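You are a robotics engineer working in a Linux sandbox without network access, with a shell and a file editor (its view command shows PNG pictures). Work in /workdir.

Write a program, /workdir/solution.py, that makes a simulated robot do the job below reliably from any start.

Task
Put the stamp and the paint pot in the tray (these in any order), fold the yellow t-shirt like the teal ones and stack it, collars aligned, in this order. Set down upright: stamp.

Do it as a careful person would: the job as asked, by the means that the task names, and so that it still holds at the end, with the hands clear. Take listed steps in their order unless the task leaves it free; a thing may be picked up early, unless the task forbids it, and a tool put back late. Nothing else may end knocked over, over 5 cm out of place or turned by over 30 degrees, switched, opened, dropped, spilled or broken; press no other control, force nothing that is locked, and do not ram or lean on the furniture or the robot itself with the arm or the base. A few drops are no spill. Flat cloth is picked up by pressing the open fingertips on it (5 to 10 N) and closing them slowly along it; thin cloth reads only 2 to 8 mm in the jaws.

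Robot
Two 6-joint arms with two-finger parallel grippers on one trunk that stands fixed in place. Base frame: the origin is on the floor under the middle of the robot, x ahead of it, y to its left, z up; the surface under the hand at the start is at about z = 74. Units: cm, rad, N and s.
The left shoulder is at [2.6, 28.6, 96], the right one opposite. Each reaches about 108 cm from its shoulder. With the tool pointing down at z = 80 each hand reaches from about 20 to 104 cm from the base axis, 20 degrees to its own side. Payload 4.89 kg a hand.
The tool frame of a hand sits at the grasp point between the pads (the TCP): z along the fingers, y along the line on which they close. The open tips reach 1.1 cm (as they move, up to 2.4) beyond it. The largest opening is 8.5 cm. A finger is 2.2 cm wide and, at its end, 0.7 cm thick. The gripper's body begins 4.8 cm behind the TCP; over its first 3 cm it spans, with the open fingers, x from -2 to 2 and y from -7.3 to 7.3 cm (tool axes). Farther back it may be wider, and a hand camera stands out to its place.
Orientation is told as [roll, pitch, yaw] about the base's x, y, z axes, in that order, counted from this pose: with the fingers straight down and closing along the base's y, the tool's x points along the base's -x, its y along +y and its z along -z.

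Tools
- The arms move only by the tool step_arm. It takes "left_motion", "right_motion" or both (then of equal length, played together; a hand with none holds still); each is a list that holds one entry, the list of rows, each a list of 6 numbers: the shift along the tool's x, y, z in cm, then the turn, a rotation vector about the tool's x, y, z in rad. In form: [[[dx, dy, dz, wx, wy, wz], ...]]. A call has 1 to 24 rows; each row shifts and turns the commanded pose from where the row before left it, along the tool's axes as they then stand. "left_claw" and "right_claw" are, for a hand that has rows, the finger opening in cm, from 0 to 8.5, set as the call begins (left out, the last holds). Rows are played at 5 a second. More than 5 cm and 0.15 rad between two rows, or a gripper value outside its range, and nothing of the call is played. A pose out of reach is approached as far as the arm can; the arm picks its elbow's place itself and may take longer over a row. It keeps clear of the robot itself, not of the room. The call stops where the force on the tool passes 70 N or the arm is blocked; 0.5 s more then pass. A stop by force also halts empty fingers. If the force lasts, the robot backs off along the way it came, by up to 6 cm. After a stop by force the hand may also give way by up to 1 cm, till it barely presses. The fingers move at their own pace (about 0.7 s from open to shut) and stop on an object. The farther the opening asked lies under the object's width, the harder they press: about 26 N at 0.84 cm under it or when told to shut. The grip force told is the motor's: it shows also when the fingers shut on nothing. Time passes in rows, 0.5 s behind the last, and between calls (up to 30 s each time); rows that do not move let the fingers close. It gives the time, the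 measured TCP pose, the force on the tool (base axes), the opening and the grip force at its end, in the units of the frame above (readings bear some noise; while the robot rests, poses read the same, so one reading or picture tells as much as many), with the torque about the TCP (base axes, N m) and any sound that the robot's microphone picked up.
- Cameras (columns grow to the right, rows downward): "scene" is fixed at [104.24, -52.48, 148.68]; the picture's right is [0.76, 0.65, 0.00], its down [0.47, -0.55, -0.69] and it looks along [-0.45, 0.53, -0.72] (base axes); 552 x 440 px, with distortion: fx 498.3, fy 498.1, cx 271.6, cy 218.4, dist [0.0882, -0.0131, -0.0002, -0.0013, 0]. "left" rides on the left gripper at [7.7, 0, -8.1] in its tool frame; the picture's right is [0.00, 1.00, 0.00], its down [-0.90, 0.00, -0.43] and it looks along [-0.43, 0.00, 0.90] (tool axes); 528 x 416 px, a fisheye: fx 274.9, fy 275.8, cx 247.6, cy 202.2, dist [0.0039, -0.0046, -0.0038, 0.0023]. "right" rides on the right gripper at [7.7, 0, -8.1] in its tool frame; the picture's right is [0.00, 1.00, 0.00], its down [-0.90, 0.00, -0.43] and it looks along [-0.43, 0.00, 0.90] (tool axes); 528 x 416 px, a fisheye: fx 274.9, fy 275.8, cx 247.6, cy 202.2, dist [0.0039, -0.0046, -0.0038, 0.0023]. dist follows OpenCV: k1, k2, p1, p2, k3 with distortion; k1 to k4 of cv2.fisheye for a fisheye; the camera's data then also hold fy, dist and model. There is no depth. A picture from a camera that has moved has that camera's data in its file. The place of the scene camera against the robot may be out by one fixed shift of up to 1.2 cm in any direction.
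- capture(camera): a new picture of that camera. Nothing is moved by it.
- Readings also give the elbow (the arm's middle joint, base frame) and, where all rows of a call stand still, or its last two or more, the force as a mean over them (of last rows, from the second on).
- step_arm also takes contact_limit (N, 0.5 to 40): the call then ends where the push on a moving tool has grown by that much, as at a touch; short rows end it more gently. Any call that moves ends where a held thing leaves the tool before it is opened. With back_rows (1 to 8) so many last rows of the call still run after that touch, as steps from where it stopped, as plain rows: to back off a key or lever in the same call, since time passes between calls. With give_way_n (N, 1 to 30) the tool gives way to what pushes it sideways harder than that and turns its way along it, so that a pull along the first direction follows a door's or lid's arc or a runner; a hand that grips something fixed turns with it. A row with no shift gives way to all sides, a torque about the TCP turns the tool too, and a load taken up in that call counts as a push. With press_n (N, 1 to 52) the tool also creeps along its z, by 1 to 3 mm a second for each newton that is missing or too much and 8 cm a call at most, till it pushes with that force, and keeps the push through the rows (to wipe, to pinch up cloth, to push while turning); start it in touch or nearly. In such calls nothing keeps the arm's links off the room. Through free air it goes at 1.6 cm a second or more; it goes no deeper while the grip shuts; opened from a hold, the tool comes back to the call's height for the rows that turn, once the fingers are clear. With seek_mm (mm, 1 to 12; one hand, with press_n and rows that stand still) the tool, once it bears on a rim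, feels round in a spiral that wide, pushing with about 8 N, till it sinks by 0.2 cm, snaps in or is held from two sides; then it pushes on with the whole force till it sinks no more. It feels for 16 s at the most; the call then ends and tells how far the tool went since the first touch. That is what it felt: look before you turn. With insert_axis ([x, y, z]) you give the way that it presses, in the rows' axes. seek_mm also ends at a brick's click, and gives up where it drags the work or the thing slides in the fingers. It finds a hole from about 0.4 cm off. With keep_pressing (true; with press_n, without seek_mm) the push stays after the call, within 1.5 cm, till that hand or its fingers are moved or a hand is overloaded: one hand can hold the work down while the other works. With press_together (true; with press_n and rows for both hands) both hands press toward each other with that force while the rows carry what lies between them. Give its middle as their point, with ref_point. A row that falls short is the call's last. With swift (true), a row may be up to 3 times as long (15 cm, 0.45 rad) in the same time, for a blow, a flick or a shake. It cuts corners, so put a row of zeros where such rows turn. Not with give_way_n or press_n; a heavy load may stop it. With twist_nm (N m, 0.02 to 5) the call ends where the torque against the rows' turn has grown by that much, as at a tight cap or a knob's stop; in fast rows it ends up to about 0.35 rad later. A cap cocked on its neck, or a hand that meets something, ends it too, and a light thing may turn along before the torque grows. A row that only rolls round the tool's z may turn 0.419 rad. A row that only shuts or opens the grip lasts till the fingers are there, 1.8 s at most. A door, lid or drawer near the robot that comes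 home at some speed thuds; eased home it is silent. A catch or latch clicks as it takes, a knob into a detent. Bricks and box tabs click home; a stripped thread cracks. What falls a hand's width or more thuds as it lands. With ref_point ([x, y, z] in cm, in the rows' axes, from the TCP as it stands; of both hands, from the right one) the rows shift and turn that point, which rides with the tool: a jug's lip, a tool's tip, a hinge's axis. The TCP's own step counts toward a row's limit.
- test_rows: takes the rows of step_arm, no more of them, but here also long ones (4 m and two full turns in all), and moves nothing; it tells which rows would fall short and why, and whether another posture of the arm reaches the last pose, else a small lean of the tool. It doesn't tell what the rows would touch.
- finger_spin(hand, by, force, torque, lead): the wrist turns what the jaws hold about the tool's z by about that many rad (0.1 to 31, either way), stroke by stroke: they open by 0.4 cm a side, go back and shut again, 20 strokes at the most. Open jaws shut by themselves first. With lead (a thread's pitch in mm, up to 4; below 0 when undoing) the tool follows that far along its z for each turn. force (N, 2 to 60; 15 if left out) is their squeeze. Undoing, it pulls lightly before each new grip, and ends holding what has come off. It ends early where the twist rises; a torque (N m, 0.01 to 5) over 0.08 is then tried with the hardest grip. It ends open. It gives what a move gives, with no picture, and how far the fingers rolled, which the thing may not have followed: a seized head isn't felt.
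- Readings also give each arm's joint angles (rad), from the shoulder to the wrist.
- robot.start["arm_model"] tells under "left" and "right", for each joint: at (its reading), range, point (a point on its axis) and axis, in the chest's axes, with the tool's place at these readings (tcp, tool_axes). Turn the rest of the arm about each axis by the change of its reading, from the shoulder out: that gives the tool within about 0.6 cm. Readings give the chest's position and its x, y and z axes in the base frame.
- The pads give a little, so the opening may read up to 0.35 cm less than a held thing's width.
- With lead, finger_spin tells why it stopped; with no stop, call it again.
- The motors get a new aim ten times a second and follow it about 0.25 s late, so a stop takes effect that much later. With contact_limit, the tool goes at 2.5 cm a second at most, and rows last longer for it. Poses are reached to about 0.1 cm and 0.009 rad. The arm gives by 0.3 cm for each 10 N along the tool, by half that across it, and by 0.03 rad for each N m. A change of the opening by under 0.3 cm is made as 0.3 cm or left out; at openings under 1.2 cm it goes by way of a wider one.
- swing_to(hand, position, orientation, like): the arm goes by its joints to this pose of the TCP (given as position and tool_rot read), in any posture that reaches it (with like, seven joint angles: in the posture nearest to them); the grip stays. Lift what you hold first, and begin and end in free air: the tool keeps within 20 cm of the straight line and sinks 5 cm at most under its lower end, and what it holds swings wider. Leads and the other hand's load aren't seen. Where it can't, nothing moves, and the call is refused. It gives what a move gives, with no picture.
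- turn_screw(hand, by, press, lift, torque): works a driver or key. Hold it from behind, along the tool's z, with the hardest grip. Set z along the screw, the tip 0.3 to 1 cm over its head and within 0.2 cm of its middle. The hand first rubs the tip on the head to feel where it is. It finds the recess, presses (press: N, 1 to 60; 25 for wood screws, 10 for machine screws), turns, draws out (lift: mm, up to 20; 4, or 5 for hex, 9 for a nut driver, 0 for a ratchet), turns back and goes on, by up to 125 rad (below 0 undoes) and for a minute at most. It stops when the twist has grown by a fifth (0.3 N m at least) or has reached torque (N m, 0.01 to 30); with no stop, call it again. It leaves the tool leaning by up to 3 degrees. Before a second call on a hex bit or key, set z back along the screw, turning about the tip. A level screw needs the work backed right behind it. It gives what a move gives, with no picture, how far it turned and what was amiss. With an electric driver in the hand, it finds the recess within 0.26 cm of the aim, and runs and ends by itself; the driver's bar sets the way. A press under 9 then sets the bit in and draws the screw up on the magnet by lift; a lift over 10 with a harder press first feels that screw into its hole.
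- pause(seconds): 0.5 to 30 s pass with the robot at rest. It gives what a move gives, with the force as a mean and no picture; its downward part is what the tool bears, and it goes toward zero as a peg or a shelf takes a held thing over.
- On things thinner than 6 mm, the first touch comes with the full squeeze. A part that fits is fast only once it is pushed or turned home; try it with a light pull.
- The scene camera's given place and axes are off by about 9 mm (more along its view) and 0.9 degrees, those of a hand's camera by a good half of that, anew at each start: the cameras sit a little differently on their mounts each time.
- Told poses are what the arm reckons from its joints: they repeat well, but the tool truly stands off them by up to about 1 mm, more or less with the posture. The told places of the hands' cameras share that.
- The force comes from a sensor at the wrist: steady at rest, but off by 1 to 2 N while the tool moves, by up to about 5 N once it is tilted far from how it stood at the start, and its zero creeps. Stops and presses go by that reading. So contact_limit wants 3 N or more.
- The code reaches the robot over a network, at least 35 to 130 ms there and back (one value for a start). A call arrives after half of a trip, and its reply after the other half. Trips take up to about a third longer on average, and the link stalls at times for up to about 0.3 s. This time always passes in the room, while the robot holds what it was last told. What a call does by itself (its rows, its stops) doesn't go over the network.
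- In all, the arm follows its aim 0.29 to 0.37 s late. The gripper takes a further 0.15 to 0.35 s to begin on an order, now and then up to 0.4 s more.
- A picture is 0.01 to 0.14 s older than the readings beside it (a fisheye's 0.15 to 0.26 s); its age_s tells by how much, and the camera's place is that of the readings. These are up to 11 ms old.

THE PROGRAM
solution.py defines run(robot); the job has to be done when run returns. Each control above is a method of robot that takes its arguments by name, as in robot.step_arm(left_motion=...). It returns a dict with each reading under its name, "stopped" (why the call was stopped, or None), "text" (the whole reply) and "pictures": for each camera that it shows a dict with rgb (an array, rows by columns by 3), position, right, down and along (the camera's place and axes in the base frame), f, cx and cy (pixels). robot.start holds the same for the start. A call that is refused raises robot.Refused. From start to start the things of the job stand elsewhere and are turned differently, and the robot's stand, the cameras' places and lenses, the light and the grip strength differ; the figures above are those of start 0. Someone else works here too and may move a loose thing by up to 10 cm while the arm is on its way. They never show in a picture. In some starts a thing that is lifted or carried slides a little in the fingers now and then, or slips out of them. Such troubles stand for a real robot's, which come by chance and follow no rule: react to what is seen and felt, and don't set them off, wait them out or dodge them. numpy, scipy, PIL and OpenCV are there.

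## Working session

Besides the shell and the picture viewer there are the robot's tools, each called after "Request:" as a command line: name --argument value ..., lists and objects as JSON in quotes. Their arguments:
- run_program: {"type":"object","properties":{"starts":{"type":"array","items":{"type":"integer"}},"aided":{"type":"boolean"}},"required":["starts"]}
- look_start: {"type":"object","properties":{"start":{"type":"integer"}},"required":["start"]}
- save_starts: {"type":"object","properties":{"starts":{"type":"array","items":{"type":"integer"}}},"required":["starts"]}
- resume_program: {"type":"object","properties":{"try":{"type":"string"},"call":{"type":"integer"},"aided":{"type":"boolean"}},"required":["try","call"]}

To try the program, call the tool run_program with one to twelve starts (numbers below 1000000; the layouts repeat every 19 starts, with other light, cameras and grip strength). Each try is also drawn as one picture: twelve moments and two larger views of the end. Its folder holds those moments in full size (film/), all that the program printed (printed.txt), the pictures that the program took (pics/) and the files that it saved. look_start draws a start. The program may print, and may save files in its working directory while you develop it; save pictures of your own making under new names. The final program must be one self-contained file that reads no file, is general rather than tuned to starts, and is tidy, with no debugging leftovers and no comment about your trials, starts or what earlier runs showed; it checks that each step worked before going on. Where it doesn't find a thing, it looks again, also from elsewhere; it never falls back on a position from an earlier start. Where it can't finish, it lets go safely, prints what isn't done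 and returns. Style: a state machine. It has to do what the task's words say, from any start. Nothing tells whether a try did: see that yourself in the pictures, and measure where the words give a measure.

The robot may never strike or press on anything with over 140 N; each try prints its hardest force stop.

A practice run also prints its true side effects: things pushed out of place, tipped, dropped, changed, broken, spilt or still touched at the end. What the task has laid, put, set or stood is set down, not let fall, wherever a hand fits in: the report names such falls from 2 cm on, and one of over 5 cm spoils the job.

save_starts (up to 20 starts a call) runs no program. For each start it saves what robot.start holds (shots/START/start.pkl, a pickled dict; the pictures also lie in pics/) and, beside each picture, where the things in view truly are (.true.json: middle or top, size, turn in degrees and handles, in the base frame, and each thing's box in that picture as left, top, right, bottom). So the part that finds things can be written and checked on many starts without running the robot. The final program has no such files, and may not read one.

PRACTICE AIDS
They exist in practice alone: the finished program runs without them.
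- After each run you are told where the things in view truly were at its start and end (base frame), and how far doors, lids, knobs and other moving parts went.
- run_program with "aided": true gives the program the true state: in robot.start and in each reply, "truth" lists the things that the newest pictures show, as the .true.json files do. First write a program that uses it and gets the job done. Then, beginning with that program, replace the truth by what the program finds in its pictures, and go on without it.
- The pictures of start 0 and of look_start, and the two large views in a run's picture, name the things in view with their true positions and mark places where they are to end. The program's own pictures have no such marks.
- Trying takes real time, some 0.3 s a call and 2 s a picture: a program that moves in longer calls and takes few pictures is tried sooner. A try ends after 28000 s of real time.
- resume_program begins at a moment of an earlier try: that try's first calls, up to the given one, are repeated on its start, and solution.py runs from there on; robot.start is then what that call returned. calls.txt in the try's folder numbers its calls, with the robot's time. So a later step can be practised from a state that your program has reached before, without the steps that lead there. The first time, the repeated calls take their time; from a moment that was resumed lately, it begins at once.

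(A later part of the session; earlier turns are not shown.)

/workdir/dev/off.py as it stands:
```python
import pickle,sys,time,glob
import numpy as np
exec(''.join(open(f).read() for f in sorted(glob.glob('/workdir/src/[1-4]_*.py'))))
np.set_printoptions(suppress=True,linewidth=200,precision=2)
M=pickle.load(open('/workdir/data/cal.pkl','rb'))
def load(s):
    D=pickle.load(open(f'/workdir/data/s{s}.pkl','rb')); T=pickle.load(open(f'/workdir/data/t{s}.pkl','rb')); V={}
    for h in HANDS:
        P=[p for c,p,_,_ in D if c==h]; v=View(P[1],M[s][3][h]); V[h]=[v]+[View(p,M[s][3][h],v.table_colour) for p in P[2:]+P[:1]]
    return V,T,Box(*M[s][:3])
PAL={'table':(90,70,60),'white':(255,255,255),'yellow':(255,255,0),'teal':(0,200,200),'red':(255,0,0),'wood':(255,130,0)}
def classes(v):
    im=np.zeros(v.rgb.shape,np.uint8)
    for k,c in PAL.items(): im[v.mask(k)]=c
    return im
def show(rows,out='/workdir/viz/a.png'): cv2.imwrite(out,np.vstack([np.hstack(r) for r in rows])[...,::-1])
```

```bash
cd /workdir; sed -n 1,430p src/6_job.py
```

```text
# ---------------------------------------------------------------- the job

CLOTH_LEVEL = TABLE + 0.5
PINCH_HEIGHT = 2.9  # the TCP above the surface when the open fingertips near it
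Errand = namedtuple("Errand", "item sighting slot obstacles")
CLIMB = ((0, 7.7), (3, 10.3), (8, 13), (13, 14), (19, 13.5), (24, 11.5), (31, 7), (38, 4.5))  # (to go, height)
LANE = 57.0  # the width between pile and tray in which the shirt is spread


class Job:
    """The state machine. Each state is a method that does one step, checks it and names the next state."""

    # state: (how often it may be entered, where to go on after a setback in it)
    STATES = {
        "survey": (3, "survey"),
        "check_tray": (16, "check_tray"),
        "put_away": (16, "check_tray"),
        "make_room": (14, "make_room"),
        "gather": (8, "make_room"),
        "inspect": (24, "make_room"),
        "lay_again": (18, "make_room"),
        "fold_sides": (6, "make_room"),
        "fold_half": (6, "make_room"),
        "stack": (8, "stack"),
        "check_stack": (12, "check_stack"),
    }

    def __init__(self, robot):
        self.robot, self.arms = robot, Arms(robot)
        self.visits = Counter()
        self.mounts = {hand: np.zeros(6) for hand in HANDS}
        self.table_colours = dict.fromkeys(HANDS)
        self.table = self.tray = self.pile = self.edge = None
        self.middle = 0.0  # the y about which the hands work
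        self.tray_home = None  # where the tray stood, while it is pushed aside
        self.errand = self.laid_from = self.grips = None
        self.stowed, self.stacked = [], False

    def run(self, state="survey"):
        while state != "done":
            limit, fallback = self.STATES[state]
            self.visits[state] += 1
            if self.visits[state] > limit:
                print(f"Giving up: '{state}' was tried {limit} times.")
                break
            try:
                state = self.enter(state)
            except (Setback, self.robot.Refused) as trouble:
                print(f"{state}: {trouble}")
                self.let_go()
                state = fallback
        self.let_go()
        undone = [f"the {item.name} is not in the tray" for item in (STAMP, POT) if item.name not in self.stowed]
        undone += ["the yellow t-shirt is not folded and stacked neatly"] * (not self.stacked)
        undone += ["the tray is not back in its place"] * (self.tray_home is not None)
        print("Not done: " + "; ".join(undone) if undone else "Done.")

    def enter(self, state):
        return getattr(self, state)()

    def let_go(self):
        """Set down whatever the hands hold, open them and take them up."""
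        arms = self.arms
        for hand in HANDS:
            try:
                if arms.holds(hand):
                    point = arms.aim[hand].point
                    if arms.gap(hand) < 2 and point[2] > CLEAR:
                        point = at((self.edge + 18, self.middle + 12 * SIDE[hand]), CLEAR)
                        arms.move({hand: [free_pose(hand, point)]})
                    arms.move({hand: [at(point, TABLE + PINCH_HEIGHT)]}, contact_limit=5)
                if arms.opening[hand] == 0:
                    arms.stay([hand], min(OPEN, arms.gap(hand) + 3))
                if arms.aim[hand].point[2] < CLEAR:
                    arms.move({hand: arms.overhead(hand, arms.aim[hand])[:1]})
            except (Setback, self.robot.Refused) as trouble:
                print(f"letting go: {trouble}")

    # ------------------------------------------------------------ looking

    def view(self, hand):
        view = View(self.arms.picture(hand), self.mounts[hand], self.table_colours[hand])
        self.table_colours[hand] = view.table_colour
        return view

    def parking(self, hand, y):
        """A pose that leaves the other hand room to work at this y."""
        return free_pose(hand, (56, SIDE[hand] * max(SIDE[hand] * y + 34, 20), TABLE + 32))

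    def travel(self, ways, opening=None, **options):
        """Take empty hands overhead to their poses; a hand that is not named gets out of the way."""
        ways = {hand: self.arms.overhead(hand, *way) for hand, way in ways.items()}
        opening = None if opening is None else dict.fromkeys(ways, opening)
        for hand, way in list(ways.items()):
            other = OTHER[hand]
            if other not in ways and not self.arms.holds(other):
                ways[other] = self.arms.overhead(other, self.parking(other, way[-1].point[1]))[:2]
        return self.arms.move(ways, opening, **options)

    def look(self, hand, centre, radius=14.0, height=42.0):
        pose = lookout(hand, np.asarray(centre, float), radius, height)
        if self.arms.opening[hand] < OPEN and self.arms.aim[hand].point[2] < TABLE + 7:
            self.arms.move({hand: self.arms.overhead(hand, pose)[:1]})
        self.travel({hand: [pose]}, OPEN, rest=2)
        self.arms.aim[hand] = self.arms.pose(hand)
        return self.view(hand)

    def views_of(self, centre, radius=14.0, height=42.0):
        """Views of a place: from overhead first, then wider ones from both sides."""
        centre = np.asarray(centre, float)
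        near = "left" if centre[1] > 0 else "right"
        yield self.look(near, centre, radius, height)
        yield self.look(near, centre + (0, 14 * SIDE[near]), 26, 54)
        if not self.arms.holds(OTHER[near]):
            yield self.look(OTHER[near], centre + (0, -14 * SIDE[near]), 26, 54)

    def seek(self, name, finder, views):
        for view in views:
            found = finder(view)
            if found is not None:
                return found
        raise Setback(f"the {name} is not seen")

    def see_tray(self):
        self.tray = self.seek("tray", lambda view: find_tray(view, self.table), self.views_of(self.tray.origin, 18, 46))
        return self.tray

    def see_pile(self):
        self.pile = self.seek("pile", lambda view: find_pile(view, self.table, TABLE + 3.3),
                              self.views_of(self.pile.origin, 19, 46))
        return self.pile

    def see_cloth(self, centre, radius=26.0, height=54.0, z=CLOTH_LEVEL):
        """The whole shirt; where a picture cuts it off, the next is taken over what that one shows."""
        centre = np.asarray(centre, float)
        hand = "left" if centre[1] > 0 else "right"
        for attempt in range(4):
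            cloth = Cloth(self.look(hand, centre, radius, height), self.table, z)
            if cloth.area > 150 and cloth.whole:
                return cloth
            if cloth.area > 50:
                centre = (cloth.points.min(0) + cloth.points.max(0)) / 2
            radius, height = max(radius, 26) + 2, 54
            hand = OTHER[hand] if attempt else hand
        raise Setback("the yellow t-shirt is not seen whole")

    def survey(self):
        """Look over the table from three stands; find its outline, the camera mounts, tray and pile."""
        views = {hand: [] for hand in HANDS}
        aside = 5 * self.visits["survey"] - 5
        for x, y, z, heading in ((80, 24, 116, 1.3), (66, 28, 124, 0.0), (80, 26, 116, -1.3)):
            self.travel({hand: [free_pose(hand, (x, SIDE[hand] * (y + aside), z), SIDE[hand] * heading, 0.05)]
                         for hand in HANDS}, OPEN, rest=2)
            for hand in HANDS:
                views[hand].append(self.view(hand))
        self.table, self.mounts = calibrate(views)
        self.edge = self.table.corners()[2:, 0].mean()
        views = views["left"] + views["right"]
        self.tray = self.seek("tray", lambda view: find_tray(view, self.table), views)
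        grid = table_grid(self.table, 1.0)
        teal = largest(np.any([view.plan("teal", grid, TABLE + 3) for view in views], axis=0))
        if teal.sum() < 200:
            raise Setback("the pile is not seen")
        self.pile = Box.around(grid.xy[teal])
        self.see_pile()
        return "check_tray"

    # ------------------------------------------------------------ stamp and paint pot

    def check_tray(self):
        """See where stamp and pot are, and choose the next to be put away."""
        loose, stowed, tray = {}, {}, None
        for view in self.views_of(self.tray.origin + (4, -10), 24, 52):
            tray = tray or find_tray(view, self.table)
            for item in {STAMP, POT} - {*loose, *stowed} if tray else ():
                sighting = find_item(view, item, self.table, tray)
                if sighting and sighting.lying is None and tray.outside(sighting.place) < -2.0:
                    stowed[item] = sighting.place
                elif sighting:
                    loose[item] = sighting
                elif item is POT and (place := find_stowed_pot(view, tray)) is not None:
                    stowed[item] = place
            if len(loose) + len(stowed) == 2:
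                break
        else:
            raise Setback("the tray, the stamp or the paint pot is not seen")
        self.tray, self.stowed = tray, [item.name for item in stowed]
        if not loose:
            return "done" if self.stacked else "make_room"
        item = min(loose, key=lambda item: length(loose[item].place - tray.origin))
        other = POT if item is STAMP else STAMP
        other = stowed[other] if other in stowed else loose[other].place
        slots = tray.world([(sign * (tray.size[0] / 2 - 5.2), 0) for sign in (1, -1)])
        grid = table_grid(self.table, 0.7)
        tall = view.plan("yellow", grid, TABLE + 2.5) | view.plan("teal", grid, TABLE + 3)
        obstacles = np.vstack([grid.xy[tall], other + 2.6 * direction(np.arange(0, 6.2, 0.4)).T])
        self.errand = Errand(item, loose[item], max(slots, key=lambda slot: length(slot - other)), obstacles)
        return "put_away"

    def free_spot(self):
        """A clear place near the table's edge, where both hands can work."""
        spots = np.array([(self.edge + x, y) for x in (9, 13) for y in range(-20, 37, 2)], float)
        room = np.minimum(length(spots[:, None] - self.errand.obstacles).min(1), self.tray.outside(spots))
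        return spots[np.argmax(np.minimum(room, 11) - 0.03 * length(spots - self.errand.sighting.place))]

    def plan_upright(self, goal, floor):
        """A hand and its poses to take a standing item to a goal, with the fingers clear of other things."""
        item, sighting, _, obstacles = self.errand
        start, end = at(sighting.place, TABLE + item.grip_height), at(goal, floor + item.grip_height)
        plans = []
        for hand, heading, lean in product(HANDS, np.arange(-1.5, 1.6, 0.25), np.arange(0, 0.56, 0.05)):
            pick = Pose(start, tool_axes(heading, lean))
            drop = Pose(end, tool_axes(np.clip(outward(hand, goal) if lean else 0.0, heading - 1, heading + 1), lean))
            if all(reaches(hand, pose.point + lift * UP, pose.axes) for pose in (pick, drop) for lift in (0, 5)):
                fingers = sighting.place + np.outer((1, -1), pick.axes[:2, 1]) * (item.grip_width / 2 + 2)
                room = length(obstacles[:, None] - fingers).min()
                plans.append((3 * lean + 0.3 * abs(heading) + max(0, 3.5 - room) + (hand == "right"), hand, pick, drop))
        return min(plans, key=lambda plan: plan[0])[1:] if plans else None

    def plan_fallen(self):
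        """A hand and its poses to stand a fallen item up, or first to lay it crosswise in a clear place."""
        item, (place, lying, _), _, obstacles = self.errand
        spot = self.free_spot()
        hands = sorted(HANDS, key=lambda hand: length(place - shoulder(hand)[:2]))
        if abs(np.sin(lying)) > 0.6 and min(length(obstacles - place).min(), self.tray.outside(place)) > 5.5:
            slanted, righted = tool_axes(lying, -0.77), tool_axes(0.0, 0.68)
            pick = Pose(at(place, TABLE + 2.2) - 0.9 * slanted[:, 2], slanted)
            drop = Pose(at(spot, TABLE + item.grip_height) - 0.9 * righted[:, 2], righted)
            for hand in hands:
                if reaches(hand, pick.point, pick.axes):
                    return hand, pick, drop
        for hand, lean in product(hands, np.arange(0, 0.56, 0.05)):
            heading = easy_heading(hand, lying)
            pick = Pose(at(place, TABLE + 2.9), tool_axes(heading, lean))
            if reaches(hand, pick.point, pick.axes):
                return hand, pick, Pose(at(spot, TABLE + 2.9), tool_axes(np.copysign(np.pi / 2, heading), lean))
        return None

    def carry_way(self, start, goal):
        """A place to carry an item through, and how high: low wherever there is a way round things."""
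        def room(points):
            return length(points[:, None] - self.errand.obstacles).min()

        needed = min(self.errand.item.radius + 2.0, room(np.array([start, goal])) - 0.4)
        across = direction(bearing(goal - start) + np.pi / 2)
        for detour, share in product((0, 4, -4, 8, -8), (0.5, 0.15)):
            via = start + share * (goal - start) + detour * across
            if room(np.vstack([np.linspace(start, via, 12), np.linspace(via, goal, 12)])) > needed:
                return via, 3.8
        return (start + goal) / 2, 9.5

    def put_away(self):
        """Take the chosen item to its slot, or a step toward it, and set it down by touch."""
        item, sighting, slot, _ = self.errand
        arms, stands = self.arms, sighting.lying is None
        if stands:
            plan = self.plan_upright(slot, TRAY_FLOOR) or self.plan_upright(self.free_spot(), TABLE)
        else:
            plan = self.plan_fallen()
        if plan is None:
            raise Setback(f"the {item.name} is out of reach")
        hand, pick, drop = plan
        self.travel({hand: [Pose(pick.point - 10 * pick.axes[:, 2], pick.axes)]}, OPEN, rest=2)
        closer = find_item(self.view(hand), item, self.table, self.tray)
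        if closer is None and stands:
            raise Setback(f"the {item.name} is no longer where it was")
        closer = closer or sighting
        if (closer.lying is None) != stands or length(closer.place - sighting.place) > 2.5:
            self.errand = self.errand._replace(sighting=closer)
            return "put_away"
        grip = pick.point + at(closer.place - sighting.place, 0)
        arms.move({hand: [grip - 6 * pick.axes[:, 2]]}, item.grip_width + 2.6)
        arms.move({hand: [grip]}, contact_limit=6)
        early = arms.aim[hand].point - grip
        if length(early) > (1.0 if stands else 2.0):
            raise Setback(f"the fingers met something on their way to the {item.name}")
        arms.stay([hand], 0)
        if abs(arms.gap(hand) - item.grip_width + 0.15) > (0.6 if stands else 1.4):
            raise Setback(f"the {item.name} is not between the fingers")
        via, lift = self.carry_way(grip[:2], drop.point[:2])
        way = [at(place, grip[2] + early[2] + lift) for place in (grip, via, drop.point)]
        arms.move({hand: [*way[:2], Pose(way[2], drop.axes), drop.point + 3.4 * UP]}, step=2)
        if not arms.holds(hand):
            raise Setback(f"the {item.name} slipped out")
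        arms.move({hand: [drop.point - (1.4 if stands else 0.4) * UP]}, contact_limit=4)
        if stands and arms.aim[hand].point[2] > drop.point[2] + early[2] + 1.3:
            arms.move({hand: [way[2], way[1], Pose(way[0], pick.axes)]}, step=2)
            raise Setback(f"the {item.name} touched down too high")
        arms.stay([hand], item.grip_width + (2.2 if stands else 3.5))
        return "check_tray"

    # ------------------------------------------------------------ room for the shirt

    def push_tray(self, shift):
        """Slide the tray along one of its axes with the sides of both fingers."""
        tray, way = self.tray, unit(shift)
        half = tray.size[np.abs(tray.axes @ way).argmax()] / 2
        start = at(tray.origin - way * (half + 1.1), TABLE + 2.7)
        pose = level_pose("left", start, easy_heading("left", bearing(way)))
        if pose is None:
            raise Setback("the tray is out of reach")
        self.travel({"left": [Pose(start - at(2 * way, -5), pose.axes)]}, 6.0)
        if self.arms.move({"left": [start - at(2 * way, 0)]}, contact_limit=5):
            raise Setback("the fingers met something beside the tray")
        self.arms.move({"left": [start + at(shift, 0), start + at(shift - 1.5 * way, 0)]}, step=1.5)

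    def hem_limit(self, middle):
        """The largest x at which the hands can lay the hem about this y, and then fold its corners in."""
        laying = [farthest(hand, middle + 16 * SIDE[hand]) - 1 for hand in HANDS]
        folding = [max(min(farthest(hand, middle + side * y) for y in (16, 5)) for hand in HANDS) + 0.5
                   for side in (1, -1)]
        return min(laying + folding)

    def lane(self, shift=0.0):
        """The right and the left side of the free lane, and the y at which the shirt is best folded."""
        right, left = self.pile.corners()[:, 1].max(), self.tray.corners()[:, 1].min() + shift
        return right, left, float(np.clip(0.0, right + 24, left - 27))

    def make_room(self):
        """Push the tray aside if the lane beside the pile is too narrow or too far to one side."""
        def roomy(shift):
            right, left, middle = self.lane(shift)
            return left - right > LANE - 4 and (middle > -1 or self.hem_limit(middle) > self.edge + 35)

        if roomy(0):
            return "gather"
        tray = self.see_tray()
        way = max([*tray.axes, *-tray.axes], key=lambda axis: axis[1])
        spare = self.table.corners()[:, 1].max() - tray.corners()[:, 1].max() - 4
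        shift = way / way[1] * min(spare, next((shift + 4 for shift in range(30) if roomy(shift)), 30))
        self.tray_home = tray.origin if self.tray_home is None else self.tray_home
        self.push_tray(shift)
        self.see_tray()
        return "gather" if spare < shift[1] + 1 else "make_room"

    def return_tray(self):
        """Push the tray back to where it stood."""
        for _ in range(5):
            shift = self.tray_home - self.see_tray().origin
            if length(shift) < 2.5:
                self.tray_home = None
                return
            way = max([*self.tray.axes, *-self.tray.axes], key=lambda axis: axis @ shift)
            self.push_tray(way * (way @ shift))
        raise Setback("the tray does not go back to its place")

    # ------------------------------------------------------------ handling cloth

    def pinch(self, grips, headings, opening=4.0, surface=TABLE):
        """Pinch cloth with these hands; one that comes up empty tries again farther in."""
        arms = self.arms
        for attempt in range(3):
            poses = {}
            for hand, grip in grips.items():
                point = at(grip.place + 0.8 * attempt * grip.inward, surface + PINCH_HEIGHT)
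                poses[hand] = level_pose(hand, point, headings[hand])
                if poses[hand] is None:
                    raise Setback(f"the cloth at {grip.place.round()} is out of the {hand} hand's reach")
            if attempt:
                arms.stay(grips, 2.0)
                arms.move({hand: [arms.aim[hand].point + 3 * UP] for hand in grips})
                arms.move({hand: [pose.point + 2 * UP, pose] for hand, pose in poses.items()}, opening + attempt)
            else:
                self.travel({hand: [pose] for hand, pose in poses.items()}, opening)
            arms.stay(grips, rows=3, press_n=7)
            arms.stay(grips, 0, press_n=7)
            grips = {hand: grip for hand, grip in grips.items() if not arms.holds(hand)}
            if not grips:
                return
        raise Setback("the fingers do not get hold of the cloth")

    def carry(self, ways, **options):
        """Move hands of which some hold cloth, and see that they still do."""
        holding = [hand for hand in HANDS if self.arms.holds(hand)]
        touched = self.arms.move(ways, **options)
        if not all(map(self.arms.holds, holding)):
            raise Setback("the cloth slipped out")
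        return touched

    def release(self, brushes, opening=3.0):
        """Open the fingers and brush on a little, which flattens the ridge that they pinched up."""
        self.arms.stay(brushes, opening)
        ways = {}
        for hand, brush in brushes.items():
            start = self.arms.aim[hand]
            end = start.point + at(brush, 0.6)
            end = end if reaches(hand, end - at(brush, 0) / 2, start.axes) else start.point
            ways[hand] = [end, end - 4 * start.axes[:, 2]]
        self.arms.move(ways, step=2)

    def gather(self):
        """Take a tip of the shirt, then twice the tip that trails farthest from it, and lay it out."""
        arms = self.arms
        right, left, _ = self.lane()
        self.middle = (right + left) / 2
        cloth = self.see_cloth((self.edge + 24, self.middle - 6), z=TABLE + 1.5)
        centre = cloth.points.mean(0)

        def merit(places):
            reachable = places[:, 0] < np.array([max(farthest(hand, y) for hand in HANDS) - 3 for y in places[:, 1]])
            crowding = np.maximum(0, 7 - np.minimum(self.pile.outside(places), self.tray.outside(places)))
            return np.where(reachable, length(places - centre) - 2 * crowding, -np.inf)

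        grip = cloth.grip(merit, 1.6)
        if grip is None:
            raise Setback("no part of the shirt is within reach")
        hand = "left" if grip.place[1] > 0 else "right"
        self.pinch({hand: grip}, {hand: 0.0})
        foot = np.array([self.edge + 11, self.middle])
        for last in (False, True):
            other = OTHER[hand]
            above = foot + (17, 18 * SIDE[hand])
            start = arms.aim[hand].point
            self.carry({hand: [free_pose(hand, at((start[:2] + foot) / 2, TABLE + 28)),
                               free_pose(hand, at(foot, TABLE + 56)), free_pose(hand, at(above, TABLE + 29))],
                        other: [self.parking(other, self.middle + 6 * SIDE[other])]})
            cloth = Cloth(self.look(other, foot + (0, 8 * SIDE[other]), 15, 42), self.table, CLOTH_LEVEL)
            grip = cloth.grip(lambda p: np.where((p - above) @ (foot - above) > 0, length(p - above), -np.inf), 1.4)
            if grip is None:
                raise Setback("the trailing tip is not seen")
            self.pinch({other: grip}, {other: 0.0})
            if not last:
                arms.stay([hand], 6.0)
                hand = other
        return self.lay_out({hand: 0.0 for hand in HANDS}, from_hem=False)

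    def lay_out(self, headings, from_hem):
        """Hang the shirt from both hands, stretch it, and draw it over the table's edge till it lies."""
        arms, edge = self.arms, self.edge
        right, left, best = self.lane()
```

```bash
cd /workdir; sed -n 431,900p src/6_job.py; cat src/9_dev.py
```

```text
        self.middle = best if from_hem else (right + left) / 2
        half = min(length(arms.aim["left"].point - arms.aim["right"].point) / 2 - 1.5, 14 if from_hem else 21)

        def abreast(stations, half):
            return {hand: [free_pose(hand, (x, self.middle + SIDE[hand] * half, z), headings[hand])
                           for x, z in stations] for hand in HANDS}

        start = np.mean([arms.aim[hand].point[0] for hand in HANDS])
        ways = abreast([((start + edge + 12) / 2, TABLE + 26), (edge + 8, TABLE + 48), (edge - 10, TABLE + 46)], half)
        self.carry({hand: [arms.aim[hand].point - 4 * arms.aim[hand].axes[:, 2], *ways[hand]] for hand in HANDS})
        self.carry({hand: [arms.aim[hand].point + (0, SIDE[hand] * (31 - half), 0)] for hand in HANDS},
                   step=1, contact_limit=3)
        half = (arms.aim["left"].point[1] - arms.aim["right"].point[1]) / 2 - 0.9
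        if from_hem:
            end = min(self.hem_limit(self.middle), edge + SHIRT_LENGTH + 2)
        else:
            end = min([edge + 40] + [farthest(hand, self.middle + SIDE[hand] * half) - 1 for hand in HANDS])
        low = TABLE + (3.3 if half < (left - right) / 2 - 5 else 6.5)
        self.carry(abreast([(edge - 10, TABLE + 14), (edge + 12, TABLE + 9), (end - 1, low + 1.7), (end, low)], half))
        self.laid_from = [arms.aim[hand].point[:2] for hand in HANDS]
        self.release({hand: np.array([1.0, SIDE[hand]]) for hand in HANDS}, 2.5)
        return "inspect"

    def can_hold(self, grips):
        left, right = (grips[hand].place for hand in HANDS)
        return (left[1] - right[1] > -8 and length(left - right) > 20
                and all(grip.place[0] < farthest(hand, grip.place[1]) + 0.5 for hand, grip in grips.items()))

    def inspect(self):
        """Recognise how the shirt lies, and choose the two corners that bring it nearer to flat and face down."""
        cloth = self.see_cloth((self.edge + 22, self.middle))
        drape, match = recognise(cloth, *self.laid_from)
        if match < 0.72:
            return "gather"
        if drape.hangs_from_hem() and match > 0.86 and not cloth.face_up and self.grips and self.grips[1]:
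            return "fold_sides"
        hems, sleeves = ([drape.corner(cloth, name, side) for side in (1, -1)] for name in ("hem", "sleeve"))
        pairs = [sleeves]
        if all(hems):
            middle = (hems[0].place + hems[1].place) / 2
            body = Frame(middle, bearing(drape.place(np.array([30.0, 0.0])) - middle))
            ordered = sorted(hems, key=lambda grip: body.local(grip.place)[1], reverse=cloth.face_up)
            if self.can_hold(dict(zip(HANDS, ordered))):
                self.grips = dict(zip(HANDS, ordered)), True
                return "lay_again"
            pairs = list(zip(hems, sleeves))

        def effort(grips):
            outer_hand = "left" if self.middle > 0 else "right"
            hem_outside = any(grips[outer_hand] is hem for hem in hems) and abs(self.middle) > 8
            return max(length(grips[hand].place - shoulder(hand)[:2]) for hand in HANDS) + 15 * hem_outside

        choices = [dict(zip(HANDS, order)) for pair in pairs if all(pair) for order in (pair, pair[::-1])]
        choices = [grips for grips in choices if self.can_hold(grips)]
        if not choices:
            return "gather"
        self.grips = min(choices, key=effort), False
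        return "lay_again"

    def lay_again(self):
        """Pinch the two chosen corners and lay the shirt out from them."""
        grips, from_hem = self.grips
        line = bearing(grips["left"].place - grips["right"].place)
        self.pinch(grips, {hand: easy_heading(hand, line) for hand in HANDS})
        swing = wrap(np.pi / 2 - line)
        headings = {hand: np.clip(wrap(heading_of(self.arms.aim[hand].axes)) + swing, -1.7, 1.7) for hand in HANDS}
        return self.lay_out(headings, from_hem)

    # ------------------------------------------------------------ folding

    def fold_in(self, frame, grip, crease, height):
        """Turn the cloth at a grip over the line that runs beside the frame's axis at `crease`."""
        along, across = frame.local(grip.place)
        goal = frame.world((along, 2 * crease - across))
        own = "left" if crease > 0 else "right"
        hand = own
        if any(place[0] > farthest(own, place[1]) for place in (grip.place, goal)):
            hand = max(HANDS, key=lambda h: min(farthest(h, place[1]) - place[0] for place in (grip.place, goal)))
        self.pinch({hand: grip}, {hand: frame.angle})
        start = self.arms.aim[hand]
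        way = arc(start.point + 0.5 * UP, at(goal, TABLE + 3.5), height)
        heading = heading_of(start.axes)
        self.carry({hand: [free_pose(hand, point, heading) for point in way]}, step=3)
        self.release({hand: -np.sign(crease) * frame.axes[1]})

    def fold_sides(self):
        """Fold the sleeves and then the hem corners in, till the shirt is a strip as wide as the pile."""
        crease = self.pile.size[1] / 2 + 0.2
        centre = (self.edge + 22, self.middle)
        cloth = self.see_cloth(centre)
        frame = cloth.body_frame(np.arange(26, 42, 2.0))
        for side in (1, -1):
            grip = cloth.grip(lambda p: np.where(frame.local(p)[:, 0] < 22, side * frame.local(p)[:, 1], -np.inf), 1.2)
            self.fold_in(frame, grip, side * crease, 0.7 * (side * frame.local(grip.place)[1] - crease))
        cloth = self.see_cloth(centre)
        for side in (1, -1):
            corner = cloth.corner(frame.world((SHIRT_LENGTH - 1, 16 * side)), np.array([0.45, 0.9 * side]) @ frame.axes, 1.1)
            if corner is None:
                raise Setback("a corner of the hem is not seen")
            grip = Grip(corner.place - 0.7 * frame.axes[0], corner.inward)
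            self.fold_in(frame, grip, side * (crease - 0.2), 5.0)
        return "fold_half"

    def fold_half(self):
        """Take the strip by its shoulders, draw it taut, and lay the shoulders over on the hem."""
        arms = self.arms
        centre = (self.edge + 22, self.middle)
        cloth = self.see_cloth(centre)
        frame = cloth.body_frame(np.arange(20, 44, 2.0))
        headings = {hand: frame.angle - SIDE[hand] * np.pi / 2 for hand in HANDS}
        overhang = self.edge - frame.origin[0]
        if overhang > 0.5:
            along = overhang + 3.5
            sides = dict(zip(HANDS[::-1], cloth.sides(frame, [along])[0]))
            self.pinch({hand: Grip(frame.world((along, sides[hand] - 2 * SIDE[hand])), -SIDE[hand] * frame.axes[1])
                        for hand in HANDS}, headings)
            shift = at((overhang + 1.5) * frame.axes[0], 0)
            self.carry({hand: [arms.aim[hand].point + way for way in (1.7 * UP, shift + 1.7 * UP, shift + 0.7 * UP)]
                        for hand in HANDS}, step=2.5)
            arms.stay(HANDS, 3.5)
            cloth = self.see_cloth(centre)
        local = frame.local(cloth.points)
        collar = np.percentile(local[:, 0], 0.3)
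        middle = np.percentile(local[local[:, 0] < collar + 8, 1], (1, 99)).mean()
        ends = {hand: np.percentile(local[np.abs(local[:, 1] - middle - 8.3 * SIDE[hand]) < 1, 0], 0.5) + 1.4
                for hand in HANDS}
        self.pinch({hand: Grip(frame.world((ends[hand], middle + 8.3 * SIDE[hand])), frame.axes[0]) for hand in HANDS},
                   headings, 4.5)
        strip = SHIRT_LENGTH - 1.7
        drawn = (self.edge + 29 - strip - frame.origin[0]) / frame.axes[0, 0]
        ways = {}
        for hand in HANDS:
            inset = ends[hand] - collar
            start = at(frame.world((drawn + inset, 8.6 * SIDE[hand])), TABLE + 4.5)
            end = at(frame.world((drawn + strip - inset + 2.5, 8.6 * SIDE[hand])), TABLE + 4.3)
            ways[hand] = [arms.aim[hand].point + at(-2 * frame.axes[0], 2), start]
            ways[hand] += [free_pose(hand, point, headings[hand]) for point in arc(start, end, 15, 8)]
        self.carry(ways, step=3.5)
        self.release({hand: 3 * frame.axes[0] for hand in HANDS})
        return "stack"

    # ------------------------------------------------------------ stacking

    def stack(self):
        """Check the packet, and tow it by its side up onto the pile; on the way the tray is put back."""
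        pile = self.see_pile()
        cloth = self.see_cloth((self.edge + 17, self.middle), 17, 44, TABLE + 1.8)
        packet = Box.around(cloth.points)
        print("   packet", packet.origin, packet.size, round(np.degrees(packet.angle)), round(cloth.area / packet.size.prod(), 2), "pile", pile.origin, pile.size, round(np.degrees(pile.angle)))
        if not cloth.face_up or np.abs(packet.size - pile.size).max() > 5:
            return "make_room"
        skew = bearing(pile.origin - packet.origin) - (packet.angle + pile.angle - np.pi) / 2
        along = np.clip(10 * np.tan(skew), -5.5, 5.5)
        hitch = np.array([along, cloth.sides(packet, [along])[0, 0] + 1.2])
        self.pinch({"right": Grip(packet.world(hitch), packet.axes[1])}, {"right": packet.angle}, 5.0)
        places, headings = tow(packet, Frame(pile.world((0, -1.2)), pile.angle), hitch)
        to_go = np.cumsum(np.r_[0, length(np.diff(places[::-1], axis=0))])[::-1]

        def poses(stations):
            way = []
            for station in stations:
                i = np.abs(to_go - station).argmin()
                height = np.interp(station, *zip(*CLIMB))
                way.append(free_pose("right", at(places[i], TABLE + height), headings[i], 0.0,
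                                     np.interp(station, (24, 36), (0.3, 0.1))))
            return way

        stations = np.linspace(to_go[0], 0, int(to_go[0] / 2.4) + 2)[1:]
        if self.tray_home is not None:
            halt = max(1, (stations > 27).sum())
            self.carry({"right": poses(stations[:halt])}, step=3)
            self.return_tray()
            stations = stations[halt:]
        self.carry({"right": poses(stations)}, step=3)
        self.release({"right": -2 * pile.axes[1]}, 3.5)
        return "check_stack"

    def check_stack(self):
        """Measure the shirt against the pile's edges, and draw out the corner that falls shortest."""
        pile = self.pile
        cloth = self.see_cloth(pile.origin, 19, 46, TABLE + 5.5)
        signs = np.array([(1, 1), (1, -1), (-1, -1), (-1, 1)])
        edges = cloth.edges(pile)
        lack = pile.size / 2 - signs * edges
        print("   lack", lack.round(1).tolist())
        if np.abs(lack).max() < 1.5 or lack.max() < 0.8 or self.visits["check_stack"] > 3:
            self.stacked = True
            return "check_tray"
        worst = np.argmax(np.maximum(lack, 0).sum(1) + lack.max(1))
        grip = Grip(pile.world(edges[worst] - signs[worst] * (2.6, 1.2)), -signs[worst, 1] * pile.axes[1])
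        self.pinch({"right": grip}, {"right": pile.angle}, 5.0, TABLE + 5.5)
        pull = at((signs[worst] * lack[worst]) @ pile.axes, 0)
        start = self.arms.aim["right"]
        self.carry({"right": [free_pose("right", start.point + way, heading_of(start.axes))
                              for way in (1.2 * UP, 1.2 * (pull + UP), 1.2 * pull + 0.6 * UP)]}, step=1.5)
        self.release({"right": -1.5 * grip.inward}, 3.5)
        return "check_stack"


def run(robot):
    Job(robot).run()


# ================================================================ DEV ONLY
import builtins as _b, pickle as _pk, glob as _glob, time as _time, os as _os, traceback as _tb
np.set_printoptions(suppress=True, precision=1, linewidth=200)
def print(*a):
    with open('log.txt','a') as f: _b.print(*a,file=f)
    if not str(a[0]).startswith(' '): _b.print(*[str(x)[:150] for x in a])
class _Robot:
    def __init__(s,r): s.r=r; s.start=r.start; s.Refused=r.Refused; s.n=0; s.t=r.start['t']; s.truth=r.start.get('truth')
    def note(s,o):
        s.n+=1; s.t=o.get('t',s.t); s.truth=o.get('truth') or s.truth; return o
    def capture(s,**k): return s.note(s.r.capture(**k))
    def step_arm(s,**k):
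        t=_time.time(); t0=s.t; o=s.note(s.r.step_arm(**k))
        print(f"  #{s.n} [{s.t:.0f} +{s.t-t0:.1f} r{_time.time()-t:.0f}]",*[f"{h[0]} {np.array(o[h+'_position'])} F{np.array(o[h+'_ft_force'])} g{o[h+'_finger_gap']}" for h in HANDS if h+'_motion' in k],*[x for x in k if '_motion' not in x and 'claw' not in x],(o['stopped'] or '')[:90])
        if 'short' in o['text'] or 'ound' in o['text'][-400:]: print('   TEXT',[l[:250] for l in o['text'].split('\n') if 'short' in l or 'ound' in l])
        return o
def _enc(o):
    if isinstance(o,Box): return ('__Box',o.origin,o.angle,o.size)
    if isinstance(o,Frame): return ('__Frame',o.origin,o.angle)
    if isinstance(o,Item): return ('__Item',o.name)
    if hasattr(o,'_fields'): return ('__nt',type(o).__name__,[_enc(x) for x in o])
    if isinstance(o,Counter): return o
    if isinstance(o,dict): return {k:_enc(v) for k,v in o.items()}
    if isinstance(o,(list,tuple)): return type(o)(_enc(x) for x in o)
    return o
def _dec(o):
    if isinstance(o,tuple) and o and isinstance(o[0],str) and o[0].startswith('__'):
        return {'__Box':lambda:Box(*o[1:]),'__Frame':lambda:Frame(*o[1:]),'__Item':lambda:STAMP if o[1]=='stamp' else POT,'__nt':lambda:globals()[o[1]](*[_dec(x) for x in o[2]])}[o[0]]()
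    if isinstance(o,Counter): return o
    if isinstance(o,dict): return {k:_dec(v) for k,v in o.items()}
    if isinstance(o,(list,tuple)): return type(o)(_dec(x) for x in o)
    return o
_D={}
def _draw():
    if 'img' in _D: cv2.imwrite(_D['name'],_D['img'][...,::-1])
def _px(p): return (int((_D['hi'][1]-p[1])/0.16),int((_D['hi'][0]-p[0])/0.16))
_ci=Cloth.__init__
def _cloth(s,view,table,z):
    _ci(s,view,table,z); j=_D['job']; c=(s.points.min(0)+s.points.max(0))/2 if s.area>50 else np.array([80,0]); y=np.clip(c[1],view.place[1]-25,view.place[1]+25)
    _D['hi']=hi=np.array([j.edge+54,y+36]); g=Grid(hi-(62,72),hi,0.16)
    _D['img']=im=np.ascontiguousarray(np.clip(view.sample(view.rgb,at(g.xy,z)),0,255).astype(np.uint8)[::-1,::-1]); _D['name']=f"c{j.robot.n:03d}_{_D['state']}.png"
    for x in range(50,131,10): cv2.putText(im,str(x),(0,_px((x,0))[1]+3),0,.35,(0,0,255))
    for y in range(-80,81,10): cv2.putText(im,'|'+str(y),(_px((0,y))[0]-1,im.shape[0]-4),0,.35,(0,0,255))
    for t in j.robot.truth or []:
        if t['name']=='yellow t-shirt' and 'own_corners' in t:
            for k,p in enumerate(t['own_corners']+[t['neck']]): cv2.circle(im,_px(p),2,[(255,0,0),(255,0,0),(0,0,255),(0,0,255),(0,255,0)][k],-1)
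            print('   truth',{k:t.get(k) for k in('centre','corners','top_z','lies_open')})
            if 'stack' in _D['state']:
                for p in t['corners']: cv2.circle(im,_px(p),3,(255,255,255),1)
        if 'teal' in t['name'] and 'stack' in _D['state']:
            print('   teal',t['centre'],t['yaw'],t['size'])
            cv2.polylines(im,[np.array([_px(p) for p in Box(t['centre'][:2],np.radians(t['yaw']),t['size'][:2]).corners()])],True,(255,0,0) if t['centre'][2]>76 else (0,0,255),1)
    print(f"   cloth {_D['name']} area {s.area:.0f} whole {s.whole} print {len(s.print)*.04:.0f} cam {view.place}"); _draw()
Cloth.__init__=_cloth
_rec=recognise
def recognise(cloth,l,r):
    d,m=_rec(cloth,l,r); print(f"   drape {d.held} match {m:.2f} span {length(l-r):.1f}")
    for h in d.halves(): cv2.polylines(_D['img'],[np.array([_px(p) for p in h])],True,(0,90,255),1)
    cv2.putText(_D['img'],f"{m:.2f} up={cloth.face_up}",(30,36),0,.5,(255,255,255)); _draw(); return d,m
class _Job(Job):
    def enter(s,state):
        _D['state']=state; r=s.robot
        _pk.dump(dict(t=s.arms.reading['t'],pos=[s.arms.reading[h+'_position'] for h in HANDS],n=r.n,state=state,aim=_enc(s.arms.aim),opening=s.arms.opening,
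                      job=_enc({k:v for k,v in s.__dict__.items() if k not in('robot','arms')})),open(f'st{r.n:03d}_{state}.pkl','wb'))
        print(f" == {state} @{r.n} t={r.t:.0f} real {_time.time()-_D['t0']:.0f}")
        if state in _CFG.get('stop',()): return 'done'
        if _time.time()-_D['t0']>_CFG.get('real',1e9) or _os.path.exists('/workdir/STOP'): return 'done'
        return super().enter(state)
    def view(s,hand):
        v=super().view(hand); _pk.dump((v.picture,s.mounts[hand],s.table_colours[hand],s.robot.truth),open(f'v{s.robot.n:03d}.pkl','wb')); return v
    def pinch(s,grips,*a,**k):
        print('   pinch',{h:g.place for h,g in grips.items()})
        if 'img' in _D:
            for h,g in grips.items(): cv2.drawMarker(_D['img'],_px(g.place),(255,0,255) if h=='left' else (0,255,255),0,9,1)
            _draw()
        return super().pinch(grips,*a,**k)
def run(robot):
    r=_Robot(robot); job=_Job(r); _D['job']=job; _D['t0']=_time.time(); state='survey'
    if robot.start['t']>0:
        best=[]
        for f in _glob.glob('/workdir/runs/*/st*.pkl'):
            d=_pk.load(open(f,'rb')); best.append((length(np.ravel(d['pos'])-np.ravel([robot.start[h+'_position'] for h in HANDS]))+abs(d['t']-robot.start['t'])*.3,-_os.path.getmtime(f),f))
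        e,_,f=min(best); d=_pk.load(open(f,'rb')); print('resume',f,round(e,2))
        job.__dict__.update(_dec(d['job'])); job.arms.aim=_dec(d['aim']); job.arms.opening=d['opening']; state=d['state']; r.n=d['n']; job.visits[state]-=1
    try: job.run(_CFG.get('state',state))
    except Exception: print(_tb.format_exc()[-1500:]); _b.print(_tb.format_exc()[-600:])
    print(f" == end t={r.t:.0f} real {_time.time()-_D['t0']:.0f}")
```

View /workdir/start0/pics/000_scene.png

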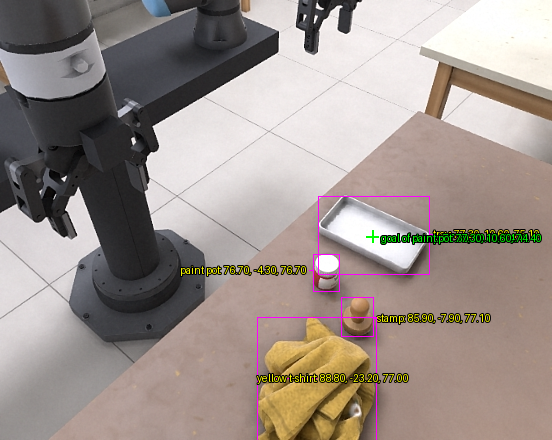

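```bash
cd /workdir; cat dev/x17.py; ls runs | tail -40; ls runs/025*; cat dev/vv.py; cat dev/sheet.py
```

```text
def setup(robot):
    r=_Robot(robot); job=_Job(r); _D['job']=job; _D['t0']=_time.time(); _D['state']='stack'; r.n=200
    M=_pk.load(open('/workdir/data/cal.pkl','rb'))[17]
    job.table=Box(*M[:3]); job.mounts=M[3]; job.edge=job.table.corners()[2:,0].mean(); job.middle=6.0
    job.pile=Box((79.9,-36.6),np.radians(-5),(23.1,20.9)); job.tray=Box((76,42),0,(19.5,11.3))
    for h in HANDS:
        D=_pk.load(open('/workdir/data/s17.pkl','rb')); P=[p for c,p,_,_ in D if c==h]; job.table_colours[h]=View(P[1],M[3][h]).table_colour
    return job,job.arms
def snap(job,cam='scene'): job.robot.capture(camera=cam)
def finish(job):
    cloth=job.see_cloth(job.pile.origin,19,46,TABLE+5.5); signs=np.array([(1,1),(1,-1),(-1,-1),(-1,1)])
    print('lack',(job.pile.size/2-signs*cloth.edges(job.pile)).round(1).tolist())
    for t in job.robot.truth:
        if 'shirt' in t['name']: print(t['name'][:6],t['centre'],t.get('yaw') or t.get('corners'),t.get('top_z'),t.get('lies_open'))
def tipped(hand,point,axes):
    pivot = at(direction(outward(hand, point) - np.pi / 2), 0)
    for tip in np.arange(0, 1.4, 0.03):
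        if reaches(hand, point, turn(tip * pivot) @ axes): return Pose(point, turn(tip * pivot) @ axes)
def hammock(robot,S,inset,opening,inward,lift,lay,slack=0.0):
    job,arms=setup(robot); pile=job.pile
    cloth=job.see_cloth((76,6),17,44,TABLE+1.8); packet=Box.around(cloth.points); print('packet',packet.origin,packet.size,np.degrees(packet.angle))
    sides=dict(zip(HANDS[::-1],cloth.sides(packet,[S])[0]))
    loc={h:np.array([S,sides[h]-inset*SIDE[h]]) for h in HANDS}
    final={h:level_pose(h,at(pile.world(loc[h]),TABLE+7.6),pile.angle) for h in HANDS}
    back=turn((packet.angle-pile.angle)*UP)
    poses={h:Pose(at(packet.world(loc[h]),TABLE+2.9),back@final[h].axes) for h in HANDS}
    job.travel({h:[p] for h,p in poses.items()},opening); arms.stay(poses,rows=3,press_n=7)
    arms.move({h:[arms.aim[h].point,arms.aim[h].point-at(inward*SIDE[h]*packet.axes[1],0)] for h in HANDS},0,step=inward/6,press_n=7)
    loc={h:packet.local(arms.aim[h].point[:2]) for h in HANDS}
    P=lambda f,*zs:{h:[tipped(h,at(f.world(loc[h]+(x,-slack*SIDE[h])),TABLE+z),turn((f.angle-pile.angle)*UP)@final[h].axes) for x,z in zs] for h in HANDS}
    job.carry(P(packet,*lift),step=3); snap(job)
    job.carry(P(pile,*lay),step=3)
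    job.release({h:1.5*SIDE[h]*pile.axes[1] for h in HANDS},3.5)
    finish(job)
013_start17
014_start17
015_start17
016_start17
017_start0
017_start1
017_start2
017_start3
017_start4
017_start5
017_start6
017_start7
017_start8
017_start9
018_start10
018_start11
018_start12
018_start13
018_start14
018_start15
018_start16
018_start17
018_start18
019_start0
019_start11
019_start12
019_start16
019_start4
019_start7
020_start0
020_start1
020_start11
020_start13
020_start17
020_start9
021_start17
022_start17
023_start17
024_start17
025_start17
c202_stack.png
c212_stack.png
calls.txt
film
film.png
log.txt
pics
printed.txt
solution.py
v202.pkl
v212.pkl
import sys
exec(open('/workdir/dev/off.py').read())
def getv(f):
    p,m,c,t=pickle.load(open(f,'rb')); return View(p,m,c),t
def crop(v,c,n=110,k=4):
    u=v.pixels(np.array(c,float)); return [cv2.resize(cv2.getRectSubPix(im,(n,n),tuple(map(float,u))),None,fx=k,fy=k,interpolation=cv2.INTER_CUBIC if j==0 else 0) for j,im in enumerate((v.picture['rgb'],classes(v)))]
import sys,cv2,numpy as np,glob
def sheet(fs,out='/workdir/viz/a.png',cols=3,w=528,h=416):
    ims=[]
    for f in fs:
        a=cv2.imread(f); s=min(w/a.shape[1],h/a.shape[0]); a=cv2.resize(a,None,fx=s,fy=s,interpolation=cv2.INTER_AREA if s<1 else cv2.INTER_CUBIC)
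        im=np.zeros((h,w,3),np.uint8); im[:min(h,a.shape[0]),:min(w,a.shape[1])]=a[:h,:w]
        p=f.split('/'); r=[x for x in p if '_start' in x]
        cv2.putText(im,(r[0].replace('start','')+' ' if r else '')+p[-1][:-4],(4,14),0,.5,(0,0,255),1,cv2.LINE_AA); ims.append(im)
    while len(ims)%cols: ims.append(ims[0]*0)
    cv2.imwrite(out,np.vstack([np.hstack(ims[i:i+cols]) for i in range(0,len(ims),cols)]))
if __name__=='__main__':
    a=sys.argv[1:]; kw={}
    while a and '=' in a[0]:
        k,v=a.pop(0).split('='); kw[k]=v if k=='out' else int(v)
    sheet(a,**kw)
```

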